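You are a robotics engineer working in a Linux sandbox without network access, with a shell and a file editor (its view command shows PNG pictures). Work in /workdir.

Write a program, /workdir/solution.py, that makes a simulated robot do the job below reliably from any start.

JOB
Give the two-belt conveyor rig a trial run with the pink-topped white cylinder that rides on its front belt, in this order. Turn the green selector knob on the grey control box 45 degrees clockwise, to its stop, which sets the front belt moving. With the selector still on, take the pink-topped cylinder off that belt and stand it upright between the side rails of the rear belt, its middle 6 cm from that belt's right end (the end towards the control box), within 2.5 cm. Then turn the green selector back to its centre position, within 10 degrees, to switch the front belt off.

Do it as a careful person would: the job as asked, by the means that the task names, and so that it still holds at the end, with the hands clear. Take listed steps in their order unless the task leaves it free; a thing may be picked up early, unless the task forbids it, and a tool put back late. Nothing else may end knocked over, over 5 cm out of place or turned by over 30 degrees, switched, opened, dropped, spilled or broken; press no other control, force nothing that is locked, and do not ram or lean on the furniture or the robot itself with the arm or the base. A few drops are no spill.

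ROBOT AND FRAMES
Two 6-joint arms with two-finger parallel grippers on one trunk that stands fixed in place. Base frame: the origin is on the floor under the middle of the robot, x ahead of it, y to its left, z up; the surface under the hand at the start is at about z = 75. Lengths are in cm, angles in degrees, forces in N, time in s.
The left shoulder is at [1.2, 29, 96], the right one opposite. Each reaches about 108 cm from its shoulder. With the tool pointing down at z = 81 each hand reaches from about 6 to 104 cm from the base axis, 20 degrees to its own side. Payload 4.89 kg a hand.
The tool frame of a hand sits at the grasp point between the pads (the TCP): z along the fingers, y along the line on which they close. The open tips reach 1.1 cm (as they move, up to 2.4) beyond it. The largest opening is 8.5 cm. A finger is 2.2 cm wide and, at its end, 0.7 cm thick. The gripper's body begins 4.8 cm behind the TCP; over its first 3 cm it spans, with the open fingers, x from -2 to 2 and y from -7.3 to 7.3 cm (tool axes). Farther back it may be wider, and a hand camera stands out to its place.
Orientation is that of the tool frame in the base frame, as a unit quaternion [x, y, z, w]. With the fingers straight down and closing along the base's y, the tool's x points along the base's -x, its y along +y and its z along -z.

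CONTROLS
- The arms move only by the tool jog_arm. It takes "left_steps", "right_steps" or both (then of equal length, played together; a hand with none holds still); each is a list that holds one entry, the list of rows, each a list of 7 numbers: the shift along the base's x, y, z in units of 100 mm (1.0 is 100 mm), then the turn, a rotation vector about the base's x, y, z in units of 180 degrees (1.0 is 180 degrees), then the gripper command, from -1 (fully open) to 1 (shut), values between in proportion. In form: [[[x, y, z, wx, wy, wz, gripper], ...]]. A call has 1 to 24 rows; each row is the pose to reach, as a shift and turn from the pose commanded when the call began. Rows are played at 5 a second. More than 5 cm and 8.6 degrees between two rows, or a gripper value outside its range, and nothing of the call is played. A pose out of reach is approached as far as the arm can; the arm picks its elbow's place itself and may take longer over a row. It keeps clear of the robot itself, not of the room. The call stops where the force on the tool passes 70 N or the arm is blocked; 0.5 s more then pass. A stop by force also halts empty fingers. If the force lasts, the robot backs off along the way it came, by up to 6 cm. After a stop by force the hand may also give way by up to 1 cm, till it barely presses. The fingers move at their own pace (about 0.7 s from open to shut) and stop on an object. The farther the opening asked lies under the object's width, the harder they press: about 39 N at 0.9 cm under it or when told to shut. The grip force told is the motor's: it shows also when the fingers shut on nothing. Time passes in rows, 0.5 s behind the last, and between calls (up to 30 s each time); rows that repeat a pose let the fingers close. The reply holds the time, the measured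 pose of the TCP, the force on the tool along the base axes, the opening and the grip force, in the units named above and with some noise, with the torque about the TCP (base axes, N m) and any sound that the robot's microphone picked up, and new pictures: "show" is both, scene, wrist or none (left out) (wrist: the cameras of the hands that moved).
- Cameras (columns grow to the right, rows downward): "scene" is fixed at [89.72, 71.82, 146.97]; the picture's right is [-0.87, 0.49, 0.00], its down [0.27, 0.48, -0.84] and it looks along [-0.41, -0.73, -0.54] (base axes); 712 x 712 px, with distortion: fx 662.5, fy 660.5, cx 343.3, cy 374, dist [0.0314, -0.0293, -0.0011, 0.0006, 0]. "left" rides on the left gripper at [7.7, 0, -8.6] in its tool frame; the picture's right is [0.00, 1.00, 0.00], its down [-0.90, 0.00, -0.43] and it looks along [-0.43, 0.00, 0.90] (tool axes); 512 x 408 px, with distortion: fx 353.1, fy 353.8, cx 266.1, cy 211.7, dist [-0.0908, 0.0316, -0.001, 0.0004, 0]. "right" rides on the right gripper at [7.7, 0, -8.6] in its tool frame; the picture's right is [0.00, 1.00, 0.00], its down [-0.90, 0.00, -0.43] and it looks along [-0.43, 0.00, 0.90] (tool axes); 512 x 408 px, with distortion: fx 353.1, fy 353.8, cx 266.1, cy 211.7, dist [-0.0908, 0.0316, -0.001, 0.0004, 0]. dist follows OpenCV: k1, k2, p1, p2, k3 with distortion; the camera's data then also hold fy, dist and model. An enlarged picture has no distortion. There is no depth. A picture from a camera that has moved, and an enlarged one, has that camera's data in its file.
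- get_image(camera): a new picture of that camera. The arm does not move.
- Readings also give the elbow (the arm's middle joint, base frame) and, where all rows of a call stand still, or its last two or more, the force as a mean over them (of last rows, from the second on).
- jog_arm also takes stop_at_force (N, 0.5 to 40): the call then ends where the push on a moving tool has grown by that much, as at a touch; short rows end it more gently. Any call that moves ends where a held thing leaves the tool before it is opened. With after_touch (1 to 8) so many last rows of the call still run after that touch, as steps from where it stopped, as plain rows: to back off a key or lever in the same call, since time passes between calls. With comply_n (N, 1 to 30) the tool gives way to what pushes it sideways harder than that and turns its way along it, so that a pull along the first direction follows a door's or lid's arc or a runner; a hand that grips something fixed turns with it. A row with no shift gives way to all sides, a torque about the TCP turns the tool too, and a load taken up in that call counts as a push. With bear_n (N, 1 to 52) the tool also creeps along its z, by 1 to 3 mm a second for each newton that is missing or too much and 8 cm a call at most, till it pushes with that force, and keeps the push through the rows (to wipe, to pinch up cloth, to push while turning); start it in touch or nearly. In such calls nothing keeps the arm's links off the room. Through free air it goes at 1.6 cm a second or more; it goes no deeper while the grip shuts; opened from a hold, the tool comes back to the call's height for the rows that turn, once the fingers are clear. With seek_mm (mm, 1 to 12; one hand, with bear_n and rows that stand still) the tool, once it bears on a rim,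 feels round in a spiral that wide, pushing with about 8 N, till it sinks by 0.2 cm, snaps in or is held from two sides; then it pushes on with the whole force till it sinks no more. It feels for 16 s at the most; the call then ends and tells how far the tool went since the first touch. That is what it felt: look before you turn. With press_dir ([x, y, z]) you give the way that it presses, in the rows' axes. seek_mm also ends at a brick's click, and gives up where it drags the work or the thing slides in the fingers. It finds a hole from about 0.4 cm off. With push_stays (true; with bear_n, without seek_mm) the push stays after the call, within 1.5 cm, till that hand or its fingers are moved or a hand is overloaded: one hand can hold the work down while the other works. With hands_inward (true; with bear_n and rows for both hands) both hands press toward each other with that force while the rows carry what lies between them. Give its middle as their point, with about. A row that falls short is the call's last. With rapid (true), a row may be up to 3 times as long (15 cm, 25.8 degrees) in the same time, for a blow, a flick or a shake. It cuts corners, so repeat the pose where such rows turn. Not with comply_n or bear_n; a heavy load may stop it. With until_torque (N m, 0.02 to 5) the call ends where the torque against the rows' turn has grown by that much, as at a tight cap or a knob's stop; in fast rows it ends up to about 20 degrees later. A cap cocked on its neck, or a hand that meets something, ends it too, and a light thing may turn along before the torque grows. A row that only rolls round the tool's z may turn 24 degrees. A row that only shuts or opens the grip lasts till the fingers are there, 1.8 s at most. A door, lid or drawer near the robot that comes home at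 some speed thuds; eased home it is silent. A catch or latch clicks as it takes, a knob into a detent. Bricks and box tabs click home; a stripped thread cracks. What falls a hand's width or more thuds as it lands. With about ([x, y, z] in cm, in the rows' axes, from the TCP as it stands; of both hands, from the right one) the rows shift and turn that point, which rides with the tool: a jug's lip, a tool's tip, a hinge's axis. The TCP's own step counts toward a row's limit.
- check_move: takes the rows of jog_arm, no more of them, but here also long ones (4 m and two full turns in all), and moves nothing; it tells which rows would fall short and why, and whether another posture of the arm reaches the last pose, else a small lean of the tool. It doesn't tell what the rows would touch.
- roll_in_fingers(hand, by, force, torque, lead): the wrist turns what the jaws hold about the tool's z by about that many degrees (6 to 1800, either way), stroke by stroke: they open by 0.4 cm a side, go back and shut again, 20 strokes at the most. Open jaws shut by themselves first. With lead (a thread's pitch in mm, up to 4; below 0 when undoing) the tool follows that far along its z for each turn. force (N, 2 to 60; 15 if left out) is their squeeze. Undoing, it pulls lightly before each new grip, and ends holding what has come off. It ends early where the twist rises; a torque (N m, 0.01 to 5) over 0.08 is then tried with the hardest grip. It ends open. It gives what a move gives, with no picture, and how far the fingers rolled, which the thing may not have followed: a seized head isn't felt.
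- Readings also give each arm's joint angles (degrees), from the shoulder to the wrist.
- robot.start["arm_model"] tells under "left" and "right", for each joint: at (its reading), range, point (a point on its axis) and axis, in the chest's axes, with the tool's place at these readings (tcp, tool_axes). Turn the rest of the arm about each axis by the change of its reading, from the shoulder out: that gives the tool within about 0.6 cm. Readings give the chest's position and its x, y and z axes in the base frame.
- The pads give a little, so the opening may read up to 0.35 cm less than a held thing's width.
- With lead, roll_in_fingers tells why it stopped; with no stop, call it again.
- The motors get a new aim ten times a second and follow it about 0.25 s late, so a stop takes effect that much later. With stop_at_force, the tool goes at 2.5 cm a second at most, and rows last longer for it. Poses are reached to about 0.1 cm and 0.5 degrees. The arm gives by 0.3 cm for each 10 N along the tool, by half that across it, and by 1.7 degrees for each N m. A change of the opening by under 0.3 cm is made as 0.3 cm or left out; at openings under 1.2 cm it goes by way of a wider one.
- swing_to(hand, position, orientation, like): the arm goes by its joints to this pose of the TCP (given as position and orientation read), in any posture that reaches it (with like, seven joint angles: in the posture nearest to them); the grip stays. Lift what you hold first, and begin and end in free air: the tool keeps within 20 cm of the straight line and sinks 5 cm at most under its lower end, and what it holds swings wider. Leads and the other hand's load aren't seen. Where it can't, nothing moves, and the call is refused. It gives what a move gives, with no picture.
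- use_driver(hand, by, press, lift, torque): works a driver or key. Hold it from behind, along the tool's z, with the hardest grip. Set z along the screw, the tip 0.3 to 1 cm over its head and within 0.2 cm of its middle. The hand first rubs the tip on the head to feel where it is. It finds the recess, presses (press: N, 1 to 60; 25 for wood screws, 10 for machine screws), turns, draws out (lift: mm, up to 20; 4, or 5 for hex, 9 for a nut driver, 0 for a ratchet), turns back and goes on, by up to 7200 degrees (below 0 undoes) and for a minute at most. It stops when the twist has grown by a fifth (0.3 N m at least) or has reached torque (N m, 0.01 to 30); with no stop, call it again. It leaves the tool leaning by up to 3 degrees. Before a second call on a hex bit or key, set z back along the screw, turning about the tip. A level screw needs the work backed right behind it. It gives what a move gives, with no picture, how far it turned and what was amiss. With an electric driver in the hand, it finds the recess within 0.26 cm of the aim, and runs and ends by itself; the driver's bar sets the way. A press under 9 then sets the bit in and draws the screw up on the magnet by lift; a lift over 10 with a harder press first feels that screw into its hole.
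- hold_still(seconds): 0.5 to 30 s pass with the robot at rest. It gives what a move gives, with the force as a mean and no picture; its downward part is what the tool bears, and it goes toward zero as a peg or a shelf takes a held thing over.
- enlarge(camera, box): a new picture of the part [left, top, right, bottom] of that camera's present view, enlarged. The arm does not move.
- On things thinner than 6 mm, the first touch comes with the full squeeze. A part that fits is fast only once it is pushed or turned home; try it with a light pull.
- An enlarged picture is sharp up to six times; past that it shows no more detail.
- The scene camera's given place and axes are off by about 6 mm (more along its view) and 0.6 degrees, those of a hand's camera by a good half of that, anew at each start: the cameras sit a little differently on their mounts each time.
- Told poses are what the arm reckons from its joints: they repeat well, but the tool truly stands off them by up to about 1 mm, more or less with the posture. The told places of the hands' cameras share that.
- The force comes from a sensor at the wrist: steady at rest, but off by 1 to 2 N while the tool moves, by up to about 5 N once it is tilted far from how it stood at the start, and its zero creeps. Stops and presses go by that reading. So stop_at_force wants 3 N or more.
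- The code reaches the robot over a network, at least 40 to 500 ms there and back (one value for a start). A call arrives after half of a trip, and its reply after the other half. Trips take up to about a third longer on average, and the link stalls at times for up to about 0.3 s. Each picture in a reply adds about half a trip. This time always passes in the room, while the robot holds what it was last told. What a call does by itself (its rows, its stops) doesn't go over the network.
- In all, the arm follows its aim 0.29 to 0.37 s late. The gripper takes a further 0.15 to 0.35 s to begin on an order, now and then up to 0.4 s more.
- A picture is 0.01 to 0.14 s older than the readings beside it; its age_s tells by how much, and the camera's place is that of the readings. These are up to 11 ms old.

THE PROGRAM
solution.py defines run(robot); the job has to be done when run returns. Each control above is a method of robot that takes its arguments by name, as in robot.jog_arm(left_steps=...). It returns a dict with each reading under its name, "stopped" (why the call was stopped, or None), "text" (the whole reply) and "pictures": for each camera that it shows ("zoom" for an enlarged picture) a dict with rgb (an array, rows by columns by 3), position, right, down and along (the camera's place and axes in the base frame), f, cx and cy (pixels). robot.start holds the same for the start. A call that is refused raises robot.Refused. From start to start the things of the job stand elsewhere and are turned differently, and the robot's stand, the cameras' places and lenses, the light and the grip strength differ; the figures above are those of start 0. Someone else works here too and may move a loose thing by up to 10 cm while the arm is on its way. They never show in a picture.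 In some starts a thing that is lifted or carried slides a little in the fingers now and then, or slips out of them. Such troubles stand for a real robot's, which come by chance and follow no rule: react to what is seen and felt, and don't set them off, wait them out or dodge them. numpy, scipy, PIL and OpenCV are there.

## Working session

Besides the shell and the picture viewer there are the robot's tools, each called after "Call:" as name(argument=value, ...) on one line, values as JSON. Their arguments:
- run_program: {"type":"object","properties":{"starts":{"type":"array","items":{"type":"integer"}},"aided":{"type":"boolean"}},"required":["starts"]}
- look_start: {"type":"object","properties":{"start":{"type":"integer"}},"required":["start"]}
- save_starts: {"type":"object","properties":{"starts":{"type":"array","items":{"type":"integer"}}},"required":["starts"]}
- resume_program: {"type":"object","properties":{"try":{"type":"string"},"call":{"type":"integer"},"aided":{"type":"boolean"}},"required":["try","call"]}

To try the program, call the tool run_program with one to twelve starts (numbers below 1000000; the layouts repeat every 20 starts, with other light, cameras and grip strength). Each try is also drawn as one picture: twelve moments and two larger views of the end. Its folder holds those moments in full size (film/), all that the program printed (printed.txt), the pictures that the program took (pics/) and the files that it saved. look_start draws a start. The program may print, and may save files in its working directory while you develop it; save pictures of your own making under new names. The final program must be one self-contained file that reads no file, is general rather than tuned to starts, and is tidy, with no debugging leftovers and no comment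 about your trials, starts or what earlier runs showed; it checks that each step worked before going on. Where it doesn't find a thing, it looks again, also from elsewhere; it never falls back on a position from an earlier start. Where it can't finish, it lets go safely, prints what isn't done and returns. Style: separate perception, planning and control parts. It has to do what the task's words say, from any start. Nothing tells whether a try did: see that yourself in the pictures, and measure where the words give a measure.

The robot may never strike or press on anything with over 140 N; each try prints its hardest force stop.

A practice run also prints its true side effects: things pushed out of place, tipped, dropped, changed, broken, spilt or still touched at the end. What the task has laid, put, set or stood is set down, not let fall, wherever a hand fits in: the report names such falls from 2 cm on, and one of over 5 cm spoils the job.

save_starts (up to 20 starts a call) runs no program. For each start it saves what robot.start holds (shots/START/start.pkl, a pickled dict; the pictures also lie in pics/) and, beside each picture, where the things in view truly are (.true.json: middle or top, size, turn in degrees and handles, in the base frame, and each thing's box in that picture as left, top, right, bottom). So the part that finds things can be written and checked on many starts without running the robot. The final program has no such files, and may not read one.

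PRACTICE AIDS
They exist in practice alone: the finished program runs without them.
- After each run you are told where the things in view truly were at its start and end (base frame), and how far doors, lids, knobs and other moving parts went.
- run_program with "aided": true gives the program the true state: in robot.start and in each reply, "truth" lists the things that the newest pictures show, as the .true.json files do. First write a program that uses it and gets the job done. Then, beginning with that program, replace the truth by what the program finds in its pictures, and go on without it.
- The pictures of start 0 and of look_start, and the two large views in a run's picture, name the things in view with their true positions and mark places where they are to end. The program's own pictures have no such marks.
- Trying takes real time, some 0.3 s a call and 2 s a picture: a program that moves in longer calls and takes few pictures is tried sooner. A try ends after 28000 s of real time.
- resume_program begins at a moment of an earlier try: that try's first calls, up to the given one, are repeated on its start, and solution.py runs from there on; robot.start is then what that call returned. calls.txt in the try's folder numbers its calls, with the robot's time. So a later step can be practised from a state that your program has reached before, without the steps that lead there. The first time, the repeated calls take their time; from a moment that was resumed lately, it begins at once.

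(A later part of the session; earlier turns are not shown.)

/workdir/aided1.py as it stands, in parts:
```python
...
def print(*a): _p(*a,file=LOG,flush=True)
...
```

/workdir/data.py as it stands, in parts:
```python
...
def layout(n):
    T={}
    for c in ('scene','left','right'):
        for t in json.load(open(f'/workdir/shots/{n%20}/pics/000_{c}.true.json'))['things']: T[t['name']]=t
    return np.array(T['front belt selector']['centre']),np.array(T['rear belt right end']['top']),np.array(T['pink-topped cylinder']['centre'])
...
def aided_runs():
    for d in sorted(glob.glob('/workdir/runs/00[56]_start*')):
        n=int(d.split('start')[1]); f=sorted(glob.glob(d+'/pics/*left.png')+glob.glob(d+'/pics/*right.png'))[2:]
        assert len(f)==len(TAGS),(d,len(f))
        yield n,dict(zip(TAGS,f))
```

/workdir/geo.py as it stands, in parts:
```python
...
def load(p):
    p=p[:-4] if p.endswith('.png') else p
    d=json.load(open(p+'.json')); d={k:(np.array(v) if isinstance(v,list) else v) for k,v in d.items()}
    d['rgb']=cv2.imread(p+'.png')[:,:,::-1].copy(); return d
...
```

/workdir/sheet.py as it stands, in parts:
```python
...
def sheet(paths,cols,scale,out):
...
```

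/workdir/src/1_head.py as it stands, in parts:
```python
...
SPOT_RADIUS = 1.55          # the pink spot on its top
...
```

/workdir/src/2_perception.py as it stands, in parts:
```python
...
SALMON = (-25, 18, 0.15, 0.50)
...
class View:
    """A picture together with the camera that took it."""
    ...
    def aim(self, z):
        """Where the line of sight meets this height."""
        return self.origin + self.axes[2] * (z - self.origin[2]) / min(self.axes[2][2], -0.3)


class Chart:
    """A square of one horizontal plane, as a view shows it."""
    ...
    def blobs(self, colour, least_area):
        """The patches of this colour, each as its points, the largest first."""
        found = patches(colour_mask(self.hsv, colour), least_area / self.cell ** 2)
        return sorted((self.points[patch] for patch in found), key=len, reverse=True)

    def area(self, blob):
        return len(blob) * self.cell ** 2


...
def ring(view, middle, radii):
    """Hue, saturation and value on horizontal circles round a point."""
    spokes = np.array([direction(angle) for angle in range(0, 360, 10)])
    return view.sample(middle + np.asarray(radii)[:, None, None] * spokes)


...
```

```bash
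cd /workdir && cat aided1.py && cat data.py && cat evalp.py && cat sheet.py && cat geo.py
```

```text
import numpy as np
from scipy.spatial.transform import Rotation as Rot
LOG=open('log.txt','w')
_p=print
def print(*a): _p(*a,file=LOG,flush=True)
DOWN=Rot.from_quat([0,1,0,0])
def tool(az,tilt,roll=0):
    return Rot.from_euler('ZYZ',[az,-tilt,roll],degrees=True)*DOWN
def truth(r):
    t=r.get('truth'); return {x['name']:x for x in t} if t else {}
class Arm:
    def __init__(s,robot,h):
        s.r=robot; s.h=h; s.g=-1; s.ang=np.zeros(3); s.take(robot.start)
    def take(s,r):
        s.p=np.array(r[s.h+'_position']); s.R=Rot.from_quat(r[s.h+'_orientation']); s.last=r
    def path(s,p,ang,step):
        p=np.array(p,float); ang=np.array(ang,float)
        n=int(max(1,np.ceil(np.linalg.norm(p-s.p)/step),np.ceil(np.abs(ang-s.ang).sum()/7.5)))
        return [(s.p+(p-s.p)*k/n,s.ang+(ang-s.ang)*k/n) for k in range(1,n+1)]
    def row(s,p,a,g): return [float(x) for x in [*((p-s.p)/10),*((tool(*a)*s.R.inv()).as_rotvec()/np.pi),g]]
    def go(s,p=None,ang=None,g=None,step=4.,hold=1,show='none',tag='',**kw):
        p=s.p if p is None else p; ang=s.ang if ang is None else ang; s.g=s.g if g is None else g
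        P=s.path(p,ang,step); P+=[P[-1]]*hold
        while P:
            c,P=P[:20],P[20:]
            r=s.r.jog_arm(**{s.h+'_steps':[[s.row(q,a,s.g) for q,a in c]]},show=show if not P else 'none',**kw)
            s.take(r); s.ang=c[-1][1]
            if r['stopped']: break
        h=s.h;T=truth(r);c=T.get('pink-topped cylinder',{})
        print(tag,r['time'],h,r[h+'_position'],'j',r[h+'_joint angles'][3],r[h+'_joint angles'][6],r[h+'_ft_force'],r[h+'_ft_torque'][2],r[h+'_grip_width'],r[h+'_grasp_force'],r['stopped'],
          'sel',T.get('front belt selector',{}).get('now'),'cyl',c.get('centre'),c.get('tilt'),[l for l in r['text'].split('\n') if 'heard' in l or 'reach' in l])
        return r
    def reach(s,poses):
        rows=[s.row(np.array(p),a,s.g) for p,a in poses]
        r=s.r.check_move(**{s.h+'_steps':[rows]}); print(poses[-1],r['text']); return 'every row is in reach' in r['text']
def run(robot):
    R=Arm(robot,'right'); L=Arm(robot,'left'); T=truth(robot.start)
    sel=np.array(T['front belt selector']['centre']); goal=np.array(T['rear belt right end']['top'])
    L.go([45,35,116],show='wrist',tag='park')
    R.go([45,-28,116],show='wrist',tag='survey')
    R.go(sel+[0,0,16],show='wrist',tag='knob0')
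    R.go(sel+[0,0,9],[0,0,90],show='wrist',tag='knob+')
    R.go(sel+[0,0,9],[0,0,-90],show='wrist',tag='knob-')
    def turn(a,b):
        R.go(sel+[0,0,7],[0,0,a],g=0.2)
        R.go(sel+[0,0,2.3],step=1,stop_at_force=8,tag='down')
        R.go(g=0.9,hold=4,tag='grip')
        R.go(ang=[0,0,b],tag='turn')
        R.go(g=0.2,hold=4)
        R.go(sel+[0,0,9]); R.go(ang=[0,0,b+90],g=-1,show='wrist',tag='check'); R.go(sel+[0,0,24],[0,0,0],show='wrist')
    turn(0,-46)
    base={'right':np.array([6,-42]),'left':np.array([6,42])}
    A=min((R,L),key=lambda a:np.linalg.norm(goal[:2]-base[a.h])); sg=1 if A is R else -1
    r=R.go(sel+[8,24,34],show='both',tag='belt')
    if A is L: R.go([45,-45,116])
    az=lambda p:np.degrees(np.arctan2(*(p[:2]-base[A.h])[::-1]))+sg*8
    c=np.array(truth(r)['pink-topped cylinder']['centre'])
    A.go(c+[0,0,20],[az(c),30,-180*sg],show='wrist',tag='flip')
    for tilt in (30,38,45,52):
        if A.reach([(goal+[2,0,13],[az(goal),tilt,-180*sg])]): break
    A.go(goal+[-6,0,16],[az(goal),tilt,-180*sg],show='wrist',tag='goalview1')
    A.go(goal+[0,0,13],[az(goal),tilt,-180*sg],show='wrist',tag='goalview2')
    r=A.go(c+[0,0,12],[az(c),tilt,-180*sg],show='wrist',tag='hover')
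    c=np.array(truth(r)['pink-topped cylinder']['centre'])
    r=A.go(c+[0,0,6],show='wrist',tag='hover2')
    r=A.go(c+[0,0,1.4],show='wrist',step=1.5,stop_at_force=8,tag='around')
    A.go(g=1,hold=5,show='wrist',tag='grip')
    A.go(c+[0,0,5],step=1.5,show='both',tag='lift')
    for k in (.33,.66,1):
        A.go((1-k)*(c+[0,0,5])+k*(goal+[0,0,8.5]),[(1-k)*az(c)+k*az(goal),tilt,-180*sg],step=2,show='both',tag='carry')
    A.go(goal+[0,0,4],step=.5,stop_at_force=5,show='both',tag='set')
    A.go(g=-0.6,hold=5,show='wrist',tag='open')
    A.go(goal+[0,0,13],step=2,show='both',tag='up')
    A.go(c+[0,0,24],[0,0,0],g=-1)
    if A is L: L.go([45,35,116])
    R.go(sel+[0,0,24])
    turn(-45,0)
import glob,re,json,numpy as np
from geo import load
def layout(n):
    T={}
    for c in ('scene','left','right'):
        for t in json.load(open(f'/workdir/shots/{n%20}/pics/000_{c}.true.json'))['things']: T[t['name']]=t
    return np.array(T['front belt selector']['centre']),np.array(T['rear belt right end']['top']),np.array(T['pink-topped cylinder']['centre'])
TAGS=['park','survey','knob0','knob+','knob-','check_on','after_on','belt','flip','goalview1','goalview2','hover','hover2','around','grip','lift','carry1','carry2','carry3','set','open','up','check_off','after_off']
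def aided_runs():
    for d in sorted(glob.glob('/workdir/runs/00[56]_start*')):
        n=int(d.split('start')[1]); f=sorted(glob.glob(d+'/pics/*left.png')+glob.glob(d+'/pics/*right.png'))[2:]
        assert len(f)==len(TAGS),(d,len(f))
        yield n,dict(zip(TAGS,f))
import time,sys
exec(open('src/1_head.py').read()+open('src/2_perception.py').read())
from data import *
r=lambda a:np.round(a,2).tolist()
t=time.time()
for n,f in aided_runs():
    sel,goal,_=layout(n); cyl=np.array([sel[0]+10.35,sel[1]+23.8,90.1]); V=lambda k:View(load(f[k]))
    o=[f'{n:2d}']
    for k in ('survey','knob0'):
        s=spot_selector(V(k)); o.append(s and (r((s.top-sel)[:2]),round(s.heading,1)))
    m=[measure_bar(V(k),sel) for k in ('knob+','knob-','check_on','check_off')]
    o.append(('bar',r(((m[0][0]+m[1][0])/2-sel)[:2]),r((m[0][0]-m[1][0])[:2]),[round(x[1],1) for x in m]) if None not in m else m)
    print(*o); o=['    spot']
    for k in ('belt','flip','hover','hover2','around','grip'):
        s=find_spot(V(k),90.1) if k in('belt','flip') else find_spot(V(k),90.1,cyl,12); o.append(s and r([*(s.middle-cyl)[:2],s.radius]))
    s=find_spot(V('up'),90.1,goal,12); o.append(s and r([*(s.middle-goal)[:2],s.radius]))
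    print(*o); o=['    rear']
    S=spot_selector(V('knob0'))
    for k in ('belt','flip'):
        e=spot_rear_end(V(k),S); o.append(e and r((e.goal()-goal)[:2]))
    for k in ('goalview1','goalview2','up'):
        e=measure_rear_end(V(k),BeltEnd(goal+[.5,-6,0],2.)); o.append(e and (r((e.goal()-goal)[:2]),round(e.heading,1)))
    print(*o)
print(time.time()-t)
import sys,cv2,numpy as np
def sheet(paths,cols,scale,out):
    ims=[cv2.resize(cv2.imread(p),None,fx=scale,fy=scale,interpolation=cv2.INTER_AREA) for p in paths]
    h=max(i.shape[0] for i in ims);w=max(i.shape[1] for i in ims)
    rows=(len(ims)+cols-1)//cols
    S=np.zeros((rows*h,cols*w,3),np.uint8)
    for k,i in enumerate(ims):
        cv2.putText(i,str(k),(4,18),0,0.6,(0,255,255),2)
        S[k//cols*h:k//cols*h+i.shape[0],k%cols*w:k%cols*w+i.shape[1]]=i
    cv2.imwrite(out,S)
if __name__=='__main__':
    for c,s in (('scene',.55),('left',.75),('right',.75)):
        sheet([f'shots/{i}/pics/000_{c}.png' for i in range(20)],5,s,f'/tmp/s_{c}.png')
import numpy as np, cv2, json
def load(p):
    p=p[:-4] if p.endswith('.png') else p
    d=json.load(open(p+'.json')); d={k:(np.array(v) if isinstance(v,list) else v) for k,v in d.items()}
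    d['rgb']=cv2.imread(p+'.png')[:,:,::-1].copy(); return d
def proj(d,P):
    P=np.asarray(P,float); q=P-d['position']
    z=q@d['along']; x=q@d['right']/z; y=q@d['down']/z
    if d.get('dist') is not None:
        k1,k2,p1,p2,k3=d['dist']; r=x*x+y*y; s=1+k1*r+k2*r*r+k3*r**3
        x,y=x*s+2*p1*x*y+p2*(r+2*x*x), y*s+p1*(r+2*y*y)+2*p2*x*y
    return np.stack([d['f']*x+d['cx'],d.get('fy',d['f'])*y+d['cy']],-1)
def ray(d,uv):
    K=np.array([[d['f'],0,d['cx']],[0,d.get('fy',d['f']),d['cy']],[0,0,1]])
    n=cv2.undistortPoints(np.array(uv,float).reshape(-1,1,2),K,np.array(d.get('dist',np.zeros(5)),float)).reshape(-1,2)
    return n[:,:1]*d['right']+n[:,1:]*d['down']+d['along']
def tri(obs):
    A=np.zeros((3,3));b=np.zeros(3)
    for d,uv in obs:
        r=ray(d,uv)[0]; r/=np.linalg.norm(r); M=np.eye(3)-np.outer(r,r); A+=M; b+=M@d['position']
    return np.linalg.solve(A,b)
def top(d,x0,x1,y0,y1,z,res=0.03,grid=True):
    xs=np.arange(x1,x0,-res); ys=np.arange(y1,y0,-res)
    X,Y=np.meshgrid(xs,ys,indexing='ij'); uv=proj(d,np.stack([X,Y,0*X+z],-1)).astype(np.float32)
    im=cv2.remap(d['rgb'][:,:,::-1],uv[...,0],uv[...,1],cv2.INTER_CUBIC)
    if grid:
        o=im.copy()
        for x in range(int(np.ceil(x0)),int(x1)+1):
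            r=int((x1-x)/res); cv2.line(o,(0,r),(9999,r),(0,255,255),1); cv2.putText(im,str(x),(0,r),0,.4,(0,255,255))
        for y in range(int(np.ceil(y0)),int(y1)+1):
            r=int((y1-y)/res); cv2.line(o,(r,0),(r,9999),(0,255,255),1); cv2.putText(im,str(y),(r,10),0,.4,(0,255,255))
        im=cv2.addWeighted(im,.75,o,.25,0)
    return im
```

```bash
cd /workdir && python -c "
from data import *
from sheet import sheet
R=dict(aided_runs())
f=R[19]
sheet([f[k] for k in ('survey','knob0','knob+','check_on','belt','flip','goalview1','goalview2','hover','hover2','around','grip','lift','carry2','set','up')],4,.75,'/tmp/a.png')
sheet([R[n]['belt'] for n in (19,5,0,11)],2,1.3,'/tmp/b.png')
"; cat runs/006_start19/log.txt; ls runs
```

```text
002_start0
002_start16
003_start0
004_start0
005_start0
005_start16
005_start19
005_start8
006_start1
006_start10
006_start11
006_start2
006_start3
006_start4
006_start5
006_start6
006_start7
006_start9cat: runs/006_start19/log.txt: No such file or directory
```

View /tmp/a.png

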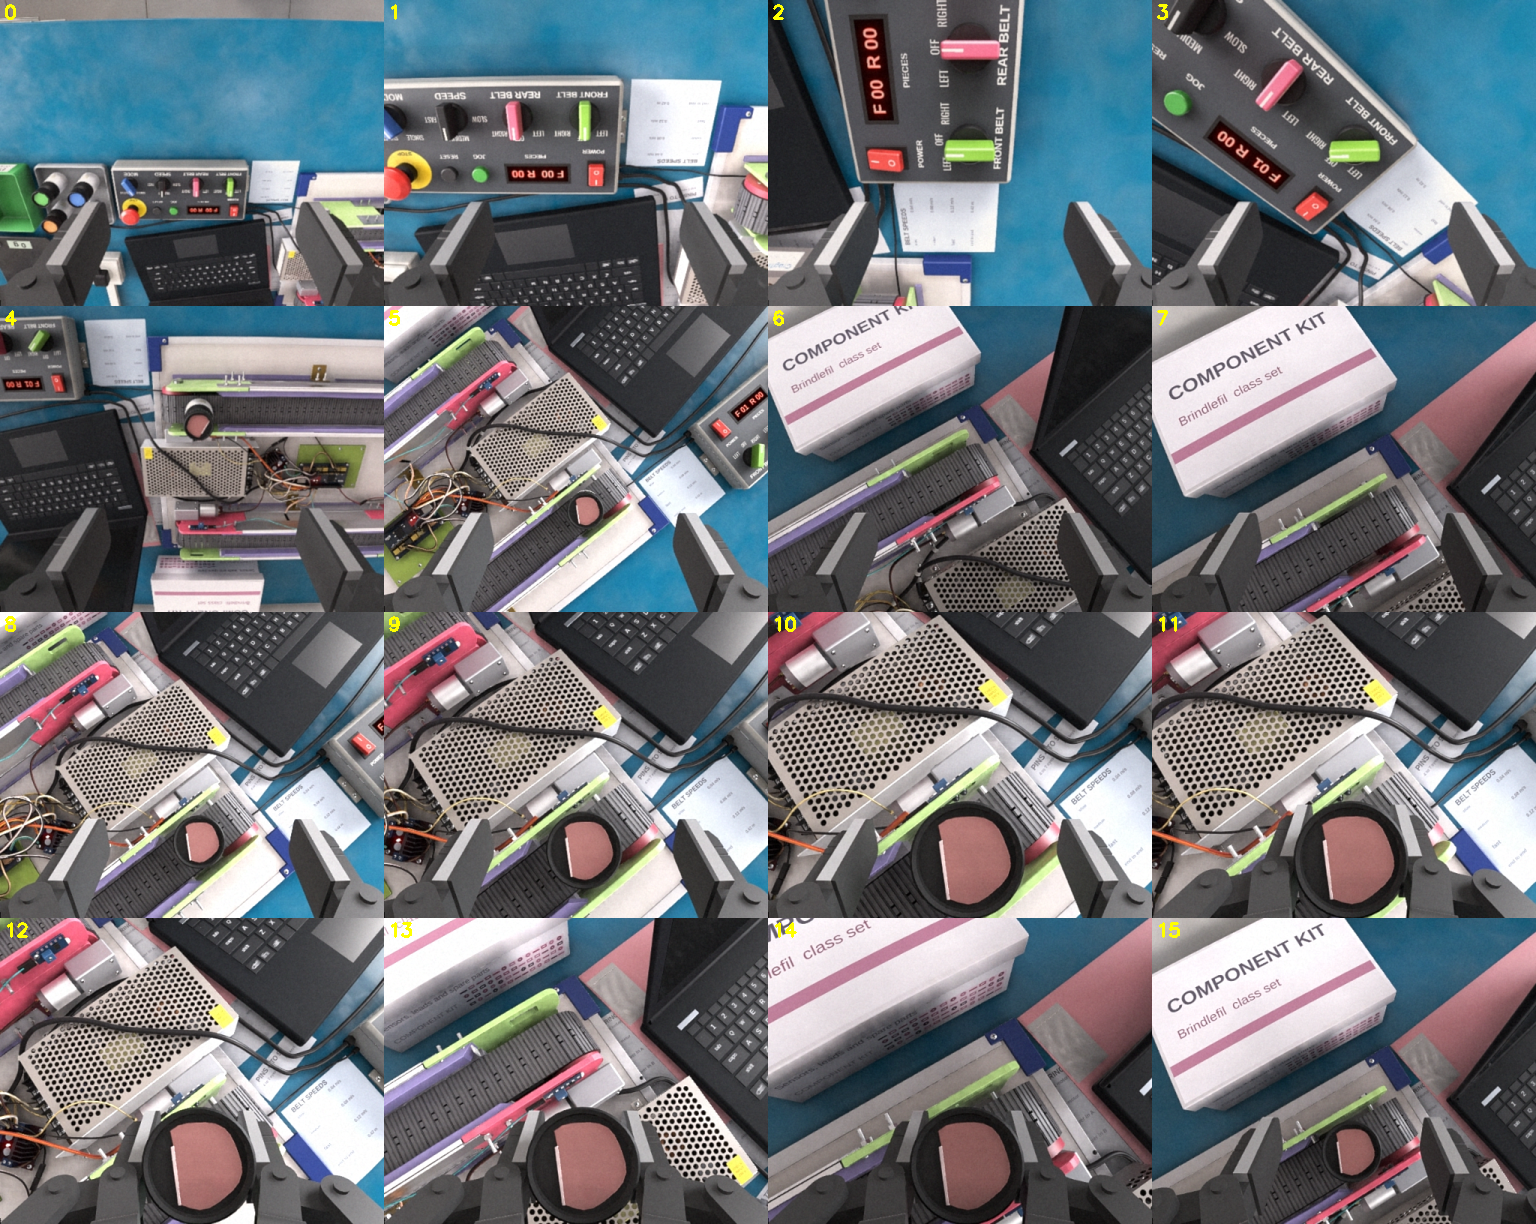

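View /tmp/b.png

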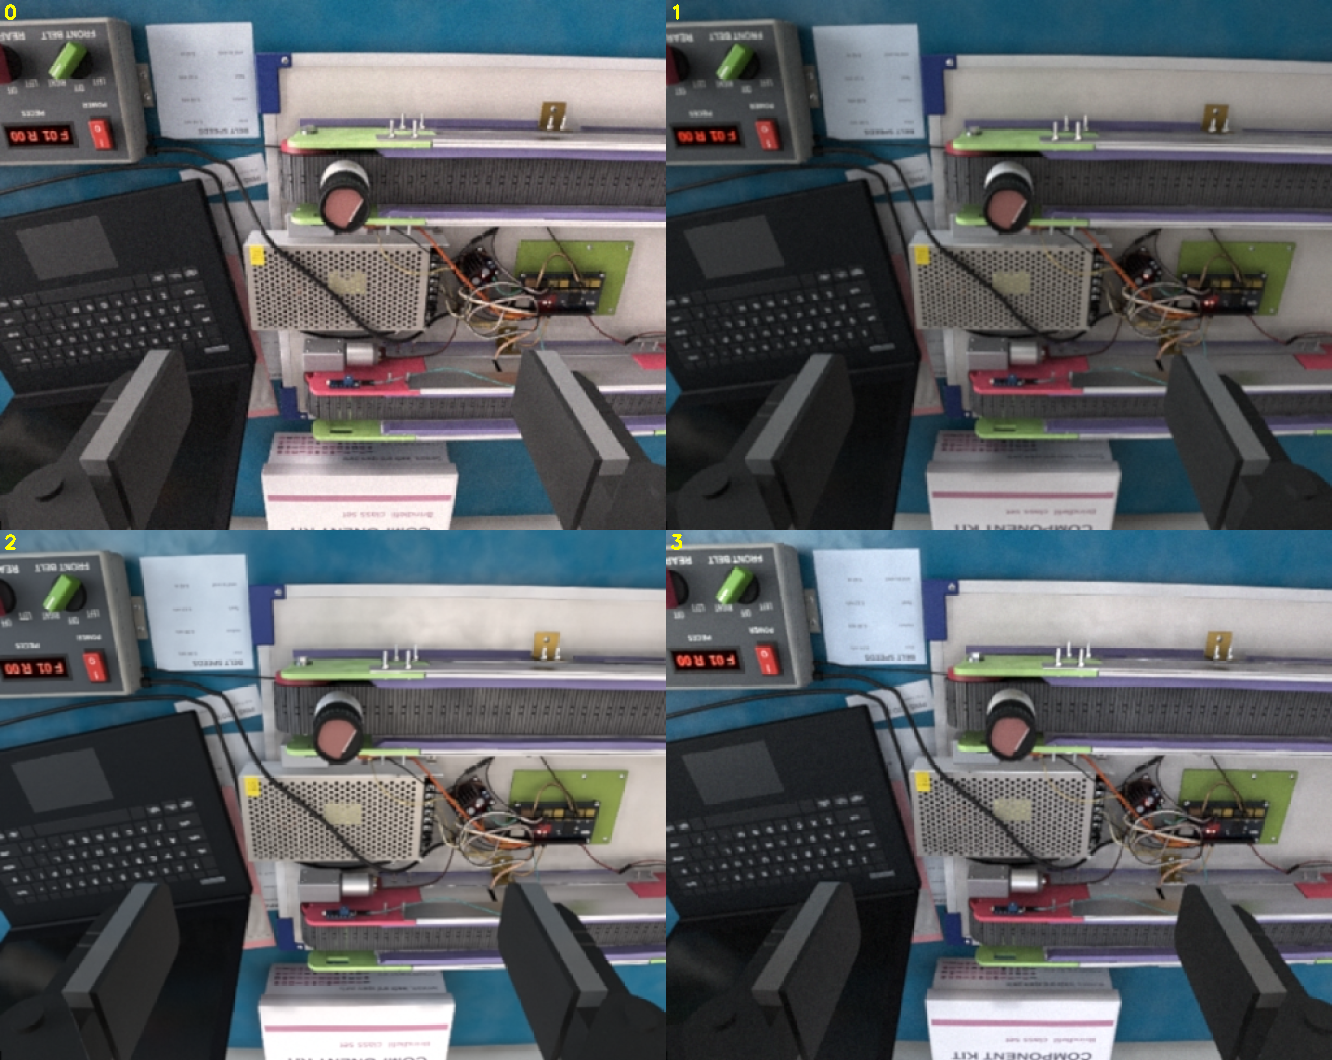

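```bash
cd /workdir && cat > dbg1.py <<'E'
exec(open('src/1_head.py').read()+open('src/2_perception.py').read())
from data import *
for n,f in aided_runs():
    sel,goal,_=layout(n); cyl=np.array([sel[0]+10.35,sel[1]+23.8,90.1])
    for k in ('belt',):
        view=View(load(f[k])); z=90.1
        chart=Chart(view,view.aim(z),48,.12)
        for blob in chart.blobs(SALMON,1.5):
            (x, y), radius = cv2.minEnclosingCircle(blob[:, :2].astype(np.float32))
            m=np.array([x,y,z])
            if not 0.4<radius/SPOT_RADIUS<2: continue
            ins=np.median(ring(view,m,[.3*radius,.5*radius]).reshape(-1,3),0)
            rim=ring(view,m,[1.15*radius])[...,2]; rim2=ring(view,m,np.array([1.0,1.08,1.16,1.24])*radius)[...,2].min(0)
            print(n,k,np.round((m-cyl)[:2],2),round(radius,2),round(chart.area(blob)/np.pi/radius**2,2),np.round(ins,2),np.mean(rim<.62*ins[2]).round(2),np.mean(rim2<.62*ins[2]).round(2))
E
python dbg1.py; cat runs/006_start5/log.txt
```

```text
0 belt [ 0.2  -0.27] 1.68 0.83 [5.45 0.34 0.64] 0.83 1.0
0 belt [14.26 27.54] 2.31 0.25 [350.54   0.51   0.56] 0.28 0.31
0 belt [ 8.17 16.06] 1.46 0.58 [8.88 0.37 0.3 ] 0.17 0.39
0 belt [19.91 -8.  ] 1.66 0.33 [2.4403e+02 2.1000e-01 6.9000e-01] 0.78 0.81
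0 belt [-4.07 -2.9 ] 1.84 0.14 [95.62  0.3   0.55] 0.28 0.47
16 belt [ 0.27 -0.28] 1.61 0.78 [1.57 0.32 0.64] 1.0 1.0
16 belt [14.23 27.32] 2.64 0.17 [346.35   0.5    0.57] 0.28 0.36
16 belt [19.45 -7.9 ] 1.47 0.32 [3.4571e+02 2.2000e-01 4.8000e-01] 0.44 0.5
16 belt [ 8.11 15.68] 1.43 0.3 [3.521e+02 4.400e-01 2.300e-01] 0.25 0.53
19 belt [-0.08  0.15] 1.76 0.82 [4.01 0.37 0.67] 0.64 1.0
19 belt [ 8.34 15.63] 3.05 0.25 [14.49  0.27  0.41] 0.28 0.39
19 belt [13.83 27.67] 2.21 0.24 [349.91   0.57   0.67] 0.44 0.53
19 belt [ 7.68 11.85] 2.08 0.26 [14.36  0.22  0.39] 0.17 0.39
19 belt [15.48 13.89] 1.88 0.3 [18.57  0.24  0.45] 0.0 0.08
19 belt [19.38 -7.65] 1.62 0.37 [3.4684e+02 2.3000e-01 6.1000e-01] 0.75 0.81
19 belt [ 32.05 -19.06] 1.19 0.55 [13.23  0.19  0.13] 0.0 0.0
19 belt [-4.38 -2.73] 1.82 0.18 [82.02  0.29  0.73] 0.28 0.44
8 belt [0.27 0.03] 1.65 0.79 [1.8  0.31 0.63] 0.94 1.0
8 belt [ 8.73 16.07] 1.87 0.34 [177.69   0.28   0.28] 0.19 0.39
8 belt [14.5  27.71] 2.1 0.23 [346.82   0.53   0.51] 0.31 0.31
8 belt [19.9  -7.75] 1.52 0.32 [3.4826e+02 2.1000e-01 5.9000e-01] 0.61 0.67
8 belt [ 8.08 11.69] 2.3 0.12 [17.67  0.14  0.37] 0.14 0.28
8 belt [3.22 7.01] 2.26 0.12 [18.71  0.06  0.53] 0.11 0.25
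1 belt [ 0.03 -0.16] 1.66 0.86 [5.28 0.39 0.53] 1.0 1.0
1 belt [13.88 27.54] 2.24 0.22 [351.33   0.56   0.44] 0.36 0.42
1 belt [19.73 -7.78] 1.59 0.4 [2.6646e+02 2.6000e-01 4.8000e-01] 0.75 0.81
1 belt [ 8.21 12.2 ] 1.81 0.22 [16.41  0.26  0.32] 0.06 0.19
1 belt [ 7.85 15.64] 1.44 0.33 [25.12  0.24  0.16] 0.08 0.19
1 belt [11.27 26.6 ] 1.68 0.24 [11.3   0.14  0.34] 0.22 0.28
1 belt [10.55 22.28] 2.86 0.08 [18.48  0.12  0.48] 0.19 0.25
1 belt [-4.15 -3.22] 1.53 0.21 [88.7   0.33  0.47] 0.36 0.36
10 belt [0.11 0.2 ] 1.6 0.81 [3.5583e+02 3.1000e-01 6.7000e-01] 1.0 1.0
10 belt [ 8.42 16.19] 1.91 0.27 [3.2842e+02 2.9000e-01 2.5000e-01] 0.14 0.19
10 belt [14.1  27.77] 2.1 0.17 [344.66   0.55   0.67] 0.33 0.47
10 belt [3.32 7.07] 2.38 0.11 [2.4892e+02 6.0000e-02 5.2000e-01] 0.22 0.33
10 belt [-4.3  -2.41] 1.82 0.16 [98.39  0.26  0.74] 0.25 0.33
11 belt [-0.04  0.17] 1.66 0.78 [1.31 0.32 0.59] 0.83 1.0
11 belt [13.95 27.67] 2.25 0.21 [349.73   0.52   0.53] 0.31 0.33
11 belt [ 7.91 16.16] 1.52 0.42 [3.4679e+02 2.9000e-01 2.2000e-01] 0.17 0.28
11 belt [19.05 -7.67] 1.44 0.3 [3.3684e+02 2.1000e-01 5.7000e-01] 0.58 0.67
11 belt [2.79 7.03] 2.21 0.12 [2.7093e+02 3.0000e-02 4.9000e-01] 0.14 0.19
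11 belt [-4.41 -2.57] 1.84 0.15 [92.57  0.31  0.54] 0.28 0.42
2 belt [0.36 0.13] 1.65 0.78 [1.56 0.31 0.63] 0.75 1.0
2 belt [13.87 27.45] 2.1 0.22 [346.09   0.53   0.56] 0.31 0.31
2 belt [ 8.01 16.35] 1.45 0.45 [3.5121e+02 3.7000e-01 2.4000e-01] 0.17 0.39
2 belt [19.59 -7.53] 1.5 0.33 [3.4928e+02 2.1000e-01 5.9000e-01] 0.69 0.75
2 belt [3.15 7.05] 2.13 0.13 [24.97  0.06  0.5 ] 0.19 0.17
3 belt [-0.    0.17] 1.71 0.81 [6.37 0.39 0.49] 0.81 1.0
3 belt [14.26 27.75] 2.19 0.25 [351.5    0.55   0.47] 0.39 0.44
3 belt [19.51 -7.82] 1.64 0.35 [2.4908e+02 2.2000e-01 4.1000e-01] 0.75 0.81
3 belt [ 8.35 16.18] 1.45 0.38 [16.39  0.33  0.16] 0.19 0.28
3 belt [-4.31 -2.6 ] 1.84 0.16 [86.29  0.34  0.54] 0.31 0.42
4 belt [ 0.09 -0.33] 1.6 0.82 [3.08 0.35 0.47] 1.0 1.0
4 belt [14.01 27.19] 2.42 0.19 [349.82   0.55   0.48] 0.5 0.5
4 belt [23.58 -3.98] 1.34 0.51 [3.3575e+02 1.8000e-01 4.7000e-01] 0.03 0.06
4 belt [19.36 -7.93] 1.49 0.33 [3.4396e+02 2.3000e-01 4.4000e-01] 0.5 0.61
4 belt [ 7.64 16.07] 1.05 0.5 [3.5299e+02 4.5000e-01 2.3000e-01] 0.81 0.83
4 belt [-4.09 -3.29] 1.54 0.21 [86.81  0.3   0.53] 0.42 0.44
5 belt [ 0.32 -0.13] 1.68 0.81 [5.21 0.36 0.47] 0.69 1.0
5 belt [14.24 27.44] 2.31 0.22 [349.87   0.53   0.42] 0.42 0.42
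5 belt [19.67 -7.87] 1.6 0.33 [3.4777e+02 2.1000e-01 4.2000e-01] 0.69 0.75
5 belt [ 7.82 16.31] 1.25 0.49 [13.93  0.41  0.21] 0.42 0.67
5 belt [15.81  3.04] 1.14 0.41 [347.78   0.47   0.39] 0.08 0.08
6 belt [ 0.03 -0.23] 1.6 0.8 [4.35 0.32 0.56] 1.0 1.0
6 belt [14.19 27.53] 2.4 0.19 [348.5    0.53   0.55] 0.42 0.5
6 belt [19.52 -7.95] 1.5 0.26 [3.3725e+02 1.7000e-01 4.8000e-01] 0.42 0.47
6 belt [-4.18 -3.09] 1.64 0.21 [92.8   0.26  0.59] 0.33 0.39
6 belt [ 8.17 16.46] 1.21 0.37 [3.5565e+02 5.3000e-01 2.3000e-01] 0.33 0.64
6 belt [3.14 6.69] 2.21 0.1 [1.8147e+02 4.0000e-02 4.2000e-01] 0.28 0.36
7 belt [ 0.47 -0.36] 1.71 0.79 [2.03 0.33 0.63] 0.81 1.0
7 belt [ 8.77 16.06] 1.96 0.32 [3.4322e+02 2.8000e-01 2.5000e-01] 0.06 0.28
7 belt [14.45 27.55] 2.08 0.22 [347.99   0.54   0.63] 0.39 0.5
7 belt [20.13 -8.04] 1.58 0.29 [3.3887e+02 2.0000e-01 5.5000e-01] 0.5 0.58
7 belt [3.87 6.78] 2.51 0.11 [31.02  0.04  0.43] 0.22 0.28
7 belt [-3.93 -3.18] 1.71 0.19 [90.25  0.29  0.74] 0.33 0.42
9 belt [0.54 0.18] 1.52 0.78 [3.5013e+02 2.6000e-01 6.3000e-01] 1.0 1.0
9 belt [3.93 7.23] 2.72 0.09 [2.178e+02 1.000e-01 5.400e-01] 0.25 0.42
park 1.9 left [45.02, 35.02, 115.99] j 101.1 -9.7 [0.5, -0.1, 0.3] -0.02 8.51 0.0 None sel 0.0 cyl [60.0, 43.9, 86.4] 0 []
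survey 3.5 right [45.01, -27.96, 116.02] j 99.2 0.9 [0.0, 0.4, -0.2] -0.02 8.51 0.0 None sel 0.0 cyl [60.0, 43.9, 86.4] 0 []
knob0 5.6 right [49.52, -22.2, 96.16] j 115.9 8.2 [0.2, -0.2, 0.5] 0.0 8.51 0.1 None sel 0.0 cyl [60.0, 43.9, 86.4] 0 []
knob+ 9.0 right [49.66, -22.23, 89.2] j 121.4 -81.7 [-0.3, -0.1, -0.4] 0.0 8.51 0.0 None sel 0.0 cyl [60.0, 43.9, 86.4] 0 []
knob- 15.4 right [49.58, -22.2, 89.17] j 121.7 98.3 [-0.2, -0.1, 0.1] -0.03 8.51 0.0 None sel 0.0 cyl [60.0, 43.9, 86.4] 0 []
 18.8 right [49.67, -22.21, 87.26] j 122.5 8.0 [0.1, 0.2, 0.9] 0.0 3.43 0.1 None sel 0.0 cyl [60.0, 43.9, 86.4] 0 []
down 21.6 right [49.57, -22.19, 82.5] j 125.6 8.6 [0.1, 0.2, 0.3] -0.01 3.43 0.1 None sel 0.0 cyl [60.0, 43.9, 86.4] 0 []
grip 23.3 right [49.58, -22.25, 82.51] j 125.7 8.0 [0.1, -0.1, 1.6] -0.02 0.99 34.6 None sel -0.1 cyl [60.0, 43.9, 86.4] 0 []
turn 25.6 right [49.59, -22.23, 82.51] j 125.6 53.3 [0.4, -0.3, 0.4] 0.44 0.99 35.0 None sel 45.0 cyl [60.0, 35.2, 86.4] 0 ['heard: click']
 27.3 right [49.59, -22.24, 82.51] j 125.5 54.6 [0.1, 0.0, 0.0] 0.0 3.37 0.0 None sel 45.0 cyl [60.0, 21.6, 86.4] 0 []
 28.6 right [49.58, -22.22, 89.22] j 121.6 54.6 [0.0, 0.5, 0.0] -0.01 3.37 0.0 None sel 45.0 cyl [60.0, 11.1, 86.4] 0 []
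check 31.9 right [49.56, -22.2, 89.21] j 121.6 -35.7 [-0.2, 0.0, -0.2] 0.0 8.51 0.1 None sel 45.0 cyl [60.0, 1.6, 86.4] 0 []
 34.1 right [49.6, -22.14, 104.15] j 107.6 8.1 [-0.3, 0.1, -0.6] -0.01 8.51 0.1 None sel 45.0 cyl [60.0, 1.6, 86.4] 0 []
belt 36.5 right [57.59, 1.82, 114.24] j 60.6 28.8 [0.2, -0.3, -0.3] -0.02 8.51 0.1 None sel 45.0 cyl [60.0, 1.6, 86.4] 0 []
 40.0 right [45.04, -45.04, 115.99] j 101.4 -24.3 [-0.4, 0.4, 0.1] 0.0 8.51 0.1 None sel 45.0 cyl [60.0, 1.6, 86.4] 0 []
flip 48.5 left [59.94, 1.59, 106.39] j 100.5 159.2 [0.6, 1.6, 0.5] -0.07 8.51 0.0 None sel 45.0 cyl [60.0, 1.6, 86.4] 0 []
(array([87.1,  3.2, 95.9]), [np.float64(-34.12879732717754), 30, 180]) every row is in reach
goalview1 50.7 left [79.11, 3.26, 98.88] j 78.1 164.5 [0.8, 1.3, 0.8] -0.1 8.51 0.1 None sel 45.0 cyl [60.0, 1.6, 86.4] 0 []
goalview2 52.0 left [85.06, 3.23, 95.92] j 67.2 162.7 [1.3, 1.4, 0.7] -0.1 8.51 0.1 None sel 45.0 cyl [60.0, 1.6, 86.4] 0 []
hover 54.4 left [60.02, 1.59, 98.39] j 107.0 159.4 [1.6, 1.3, 0.5] -0.11 8.51 0.1 None sel 45.0 cyl [60.0, 1.6, 86.4] 0 []
hover2 55.7 left [60.02, 1.57, 92.44] j 110.2 158.9 [0.8, 1.0, 1.0] -0.06 8.51 0.2 None sel 45.0 cyl [60.0, 1.6, 86.4] 0 []
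around 58.5 left [60.02, 1.59, 87.78] j 112.1 159.4 [1.1, 1.4, 0.9] -0.11 8.51 0.1 None sel 45.0 cyl [60.0, 1.6, 86.4] 0 []
grip 60.5 left [60.03, 1.6, 87.79] j 112.1 159.1 [1.5, 1.3, 1.0] -0.09 3.8 42.0 None sel 45.0 cyl [60.0, 1.6, 86.4] 0 []
lift 62.0 left [59.97, 1.57, 91.37] j 110.8 159.3 [1.2, 1.3, 0.1] -0.12 3.8 41.7 None sel 45.0 cyl [60.0, 1.6, 90.0] 0 []
carry 64.0 left [68.34, 2.17, 91.46] j 99.3 159.7 [1.0, 1.2, 0.3] -0.07 3.8 41.9 None sel 45.0 cyl [68.3, 2.2, 90.1] 0 []
carry 66.0 left [76.49, 2.65, 91.33] j 85.8 161.4 [1.0, 1.5, 0.4] -0.12 3.8 42.2 None sel 45.0 cyl [76.5, 2.7, 90.0] 0 []
carry 68.0 left [85.09, 3.22, 91.38] j 69.8 162.9 [1.0, 1.7, 0.4] -0.13 3.8 41.7 None sel 45.0 cyl [85.1, 3.3, 90.0] 0 []
set 70.6 left [85.18, 3.19, 87.77] j 70.5 163.1 [1.3, 1.2, 2.1] -0.08 3.8 41.9 stopped in row 10 (left hand): the force on the tool changed by as much as was asked; the commanded pose now lies on the row's line, as far along as the tool got sel 45.0 cyl [85.2, 3.2, 86.4] 0 []
open 72.6 left [85.18, 3.19, 87.77] j 70.5 163.1 [1.5, 1.0, 1.3] -0.08 6.83 0.1 None sel 45.0 cyl [85.1, 3.2, 86.4] 0 []
up 74.6 left [85.11, 3.21, 95.9] j 67.1 163.1 [1.0, 1.1, 0.4] -0.1 6.83 0.1 None sel 45.0 cyl [85.1, 3.2, 86.4] 0 []
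 82.9 left [60.01, 1.61, 110.47] j 67.1 25.1 [0.3, -0.1, 0.2] 0.0 8.51 0.1 None sel 45.0 cyl [85.1, 3.2, 86.4] 0 []
 85.8 left [44.93, 34.97, 115.87] j 101.4 -9.2 [0.4, -0.2, 0.6] 0.01 8.51 0.1 None sel 45.0 cyl [85.1, 3.2, 86.4] 0 []
 88.1 right [49.55, -22.2, 104.24] j 107.5 8.1 [-0.8, 0.5, 0.2] -0.01 8.51 0.0 None sel 45.0 cyl [85.1, 3.2, 86.4] 0 []
 90.2 right [49.62, -22.23, 87.16] j 122.8 53.1 [-0.3, 0.7, 0.6] 0.01 3.4 0.0 None sel 45.0 cyl [85.1, 3.2, 86.4] 0 []
down 93.0 right [49.58, -22.19, 82.49] j 125.7 53.0 [-0.4, 0.7, 0.4] 0.0 3.4 0.0 None sel 45.0 cyl [85.1, 3.2, 86.4] 0 []
grip 95.3 right [49.56, -22.2, 82.49] j 125.4 53.2 [-0.2, -0.4, 0.9] 0.01 0.99 33.9 None sel 45.0 cyl [85.1, 3.2, 86.4] 0 []
turn 97.5 right [49.54, -22.26, 82.48] j 125.6 8.0 [-3.7, -2.9, 4.1] 0.02 0.99 33.9 None sel -0.1 cyl [85.1, 3.2, 86.4] 0 ['heard: click']
 99.6 right [49.6, -22.18, 82.49] j 125.5 8.5 [-0.4, 0.5, 0.4] -0.01 3.37 0.1 None sel -0.1 cyl [85.1, 3.2, 86.4] 0 []
 100.9 right [49.61, -22.2, 89.22] j 121.6 8.0 [0.0, -0.4, 0.3] -0.04 3.37 0.0 None sel -0.1 cyl [85.1, 3.2, 86.4] 0 []
check 104.2 right [49.59, -22.19, 89.21] j 121.7 -81.7 [0.0, -0.4, 0.0] -0.02 8.51 0.0 None sel -0.1 cyl [85.1, 3.2, 86.4] 0 []
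 107.6 right [49.59, -22.2, 104.23] j 107.3 7.8 [0.0, 0.0, 0.2] -0.03 8.51 0.0 None sel -0.1 cyl [85.1, 3.2, 86.4] 0 []
```

```bash
cd /workdir && python - <<'E'
import pickle,numpy as np
for i in range(20):
    s=pickle.load(open(f'shots/{i}/start.pkl','rb'))
    print(i,s['left_position'],s['left_orientation'],s['right_position'],s['right_orientation'])
print(s.keys()); print(s['arm_model'].keys()); print(s['arm_model']['right'])
E
cat runs/006_start11/log.txt | cut -c1-220 | sed -n 18,30p; cat runs/006_start11/calls.txt | head -20
```

```text
0 [55.2, 9.65, 107.1] [0.002, 1.0, 0.0, -0.001] [49.02, -27.21, 115.53] [0.0, 1.0, 0.0, 0.0]
1 [54.56, 12.85, 112.2] [0.0, 1.0, 0.0, 0.0] [50.86, -43.65, 115.24] [0.0, 1.0, 0.0, 0.0]
2 [47.32, 3.53, 111.74] [0.0, 1.0, 0.0, 0.0] [62.65, -50.51, 107.79] [0.0, 1.0, 0.0, 0.0]
3 [54.42, 13.43, 110.26] [0.0, 1.0, 0.0, 0.0] [60.1, -34.93, 111.2] [0.0, 1.0, 0.0, 0.0]
4 [57.0, 20.2, 110.31] [0.0, 1.0, 0.0, 0.0] [61.17, -32.24, 111.52] [0.0, 1.0, 0.0, 0.0]
5 [59.69, 25.88, 110.93] [0.001, 1.0, 0.0, -0.001] [51.18, -22.96, 114.68] [0.0, 1.0, 0.0, 0.0]
6 [54.26, 13.79, 109.94] [0.001, 1.0, 0.001, -0.001] [59.71, -31.32, 112.0] [0.0, 1.0, 0.0, 0.0]
7 [57.64, 18.46, 113.72] [0.0, 1.0, 0.0, 0.0] [58.45, -39.82, 112.31] [0.0, 1.0, -0.001, 0.001]
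8 [55.99, 2.37, 106.97] [0.0, 1.0, 0.0, 0.0] [54.43, -44.92, 109.32] [0.0, 1.0, 0.0, 0.0]
9 [55.78, 5.44, 109.33] [0.0, 1.0, 0.0, 0.0] [48.74, -36.28, 115.54] [0.0, 1.0, 0.0, 0.0]
10 [47.14, 5.56, 111.89] [0.0, 1.0, 0.0, 0.0] [64.63, -45.6, 110.15] [0.0, 1.0, 0.0, 0.0]
11 [61.1, 21.48, 107.29] [0.0, 1.0, 0.0, 0.0] [49.48, -26.35, 115.46] [0.0, 1.0, 0.0, 0.0]
12 [54.98, 11.06, 111.01] [0.0, 1.0, 0.0, 0.0] [53.55, -32.09, 113.49] [0.001, 1.0, 0.0, 0.001]
13 [54.37, 13.62, 109.0] [0.0, 1.0, 0.0, 0.0] [61.91, -42.16, 114.14] [0.0, 1.0, 0.0, 0.0]
14 [54.57, 13.04, 110.76] [0.0, 1.0, 0.0, 0.0] [54.11, -40.39, 114.07] [0.0, 1.0, -0.001, 0.0]
15 [54.03, 14.69, 114.98] [0.0, 1.0, -0.001, -0.001] [65.99, -42.09, 110.09] [0.0, 1.0, 0.0, 0.0]
16 [46.87, 7.21, 113.04] [0.0, 1.0, 0.0, 0.0] [60.33, -46.89, 112.71] [0.0, 1.0, 0.0, 0.0]
17 [54.94, 11.27, 112.93] [0.0, 1.0, 0.0, 0.0] [53.08, -40.73, 109.53] [0.0, 1.0, 0.0, -0.001]
18 [55.18, 9.72, 108.49] [0.0, 1.0, 0.001, 0.0] [62.26, -37.83, 108.36] [0.0, 1.0, -0.001, 0.0]
19 [55.31, 23.84, 110.05] [-0.001, 1.0, 0.0, 0.0] [59.73, -18.59, 112.98] [0.0, 1.0, 0.0, 0.0]
dict_keys(['stopped', 'text', 'time', 'left_position', 'left_orientation', 'left_ft_force', 'left_ft_torque', 'left_grip_width', 'left_grasp_force', 'left_joint angles', 'left_elbow', 'right_position', 'right_orientation', 'right_ft_force', 'right_ft_torque', 'right_grip_width', 'right_grasp_force', 'right_joint angles', 'right_elbow', 'chest position', 'chest axes', 'pictures', 'arm_model'])
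dict_keys(['left', 'right'])
{'at': [10.36, 10.67, 0.0, 80.14, 90.84, 90.0, 10.37], 'range': [[-170.0, 170.0], [-95.0, 112.0], [0.0, 0.0], [2.0, 164.0], [-66.0, 273.0], [-170.0, 170.0], [-175.0, 175.0]], 'point': [[6.0, -42.0, 0.0], [3.52, -28.42, 0.0], [3.52, -28.42, 0.0], [13.61, -39.9, 41.77], [52.17, -32.85, 41.21], [49.89, -20.36, 41.21], [59.73, -18.56, 31.21]], 'axis': [[0.0, 0.0, 1.0], [-0.1798, 0.9837, 0.0], [0.0, 0.0, 0.0], [-0.1798, 0.9837, 0.0], [0.1798, -0.9837, 0.0], [-0.9837, -0.1798, -0.0005], [0.0005, 0.0001, -1.0]], 'slides': [False, False, False, False, False, False, False], 'tcp': [59.74, -18.56, 17.01], 'tool_axes': [[-1.0, 0.0001, -0.0005], [0.0001, 1.0, 0.0001], [0.0005, 0.0001, -1.0]]}
goalview2 49.9 right [85.12, -1.83, 95.93] j 65.6 162.9 [0.5, 0.0, 0.5] 0.03 8.51 0.0 None sel 45.0 cyl [60.0, -3.4, 86.4] 0 []
hover 52.2 right [59.93, -3.36, 98.46] j 108.7 159.1 [0.5, 0.0, -0.3] 0.02 8.51 0.1 None sel 45.0 cyl [60.0, -3.4, 86.4] 0 []
hover2 53.6 right [60.06, -3.4, 92.38] j 112.0 159.0 [0.8, -0.6, 0.3] 0.1 8.51 0.0 None sel 45.0 cyl [60.0, -3.4, 86.4] 0 []
around 56.5 right [60.01, -3.39, 87.78] j 113.9 159.0 [0.1, -0.1, 0.9] 0.03 8.51 0.0 None sel 45.0 cyl [60.0, -3.4, 86.4] 0 []
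grip 59.1 right [60.0, -3.37, 87.78] j 114.0 158.3 [0.2, -0.1, 0.3] 0.03 3.84 22.7 None sel 45.0 cyl [60.0, -3.4, 86.4] 0 []
lift 60.6 right [59.96, -3.38, 91.4] j 112.5 158.9 [0.6, 0.3, 0.3] 0.01 3.84 22.7 None sel None cyl [60.0, -3.4, 90.0] 0 []
carry 62.7 right [68.29, -2.93, 91.36] j 99.9 159.9 [0.3, -0.6, -0.2] 0.05 3.84 23.1 None sel 45.0 cyl [68.3, -2.9, 90.0] 0 []
carry 64.8 right [76.62, -2.31, 91.4] j 85.5 161.5 [0.2, -0.5, -0.3] 0.04 3.84 22.5 None sel 45.0 cyl [76.5, -2.3, 89.6] 5 []
carry 66.8 right [85.08, -1.82, 91.37] j 67.8 163.2 [0.2, -0.5, 0.4] 0.04 3.84 22.2 None sel 45.0 cyl [85.0, -1.8, 89.6] 5 []
set 69.2 right [85.11, -1.83, 88.3] j 68.9 163.2 [0.3, -0.4, 1.3] 0.06 3.84 22.8 stopped in row 8 (right hand): the force on the tool changed by as much as was asked; the commanded pose now lies on the row's line, as far
open 71.3 right [85.11, -1.84, 88.31] j 69.2 162.8 [0.4, -0.2, 0.3] 0.03 6.84 0.0 None sel 45.0 cyl [85.2, -1.6, 86.4] 0 []
up 73.1 right [85.07, -1.77, 95.92] j 65.7 163.2 [0.4, 0.2, -0.1] -0.01 6.84 0.0 None sel 45.0 cyl [85.2, -1.6, 86.4] 0 []
 81.5 right [60.0, -3.38, 110.35] j 69.7 24.3 [0.4, 0.9, -0.2] 0.0 8.51 0.1 None sel 45.0 cyl [85.2, -1.6, 86.4] 0 []
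1 2.1 s jog_arm
2 3.5 s jog_arm
3 5.7 s jog_arm
4 9.1 s jog_arm
5 13.9 s jog_arm
6 15.6 s jog_arm
7 19.0 s jog_arm
8 21.8 s jog_arm
9 23.5 s jog_arm
10 26.7 s jog_arm
11 28.4 s jog_arm
12 29.8 s jog_arm
13 33.1 s jog_arm
14 35.2 s jog_arm
15 37.6 s jog_arm
16 42.5 s jog_arm
17 46.2 s jog_arm
18 46.4 s check_move
19 48.5 s jog_arm
20 49.9 s jog_arm
```

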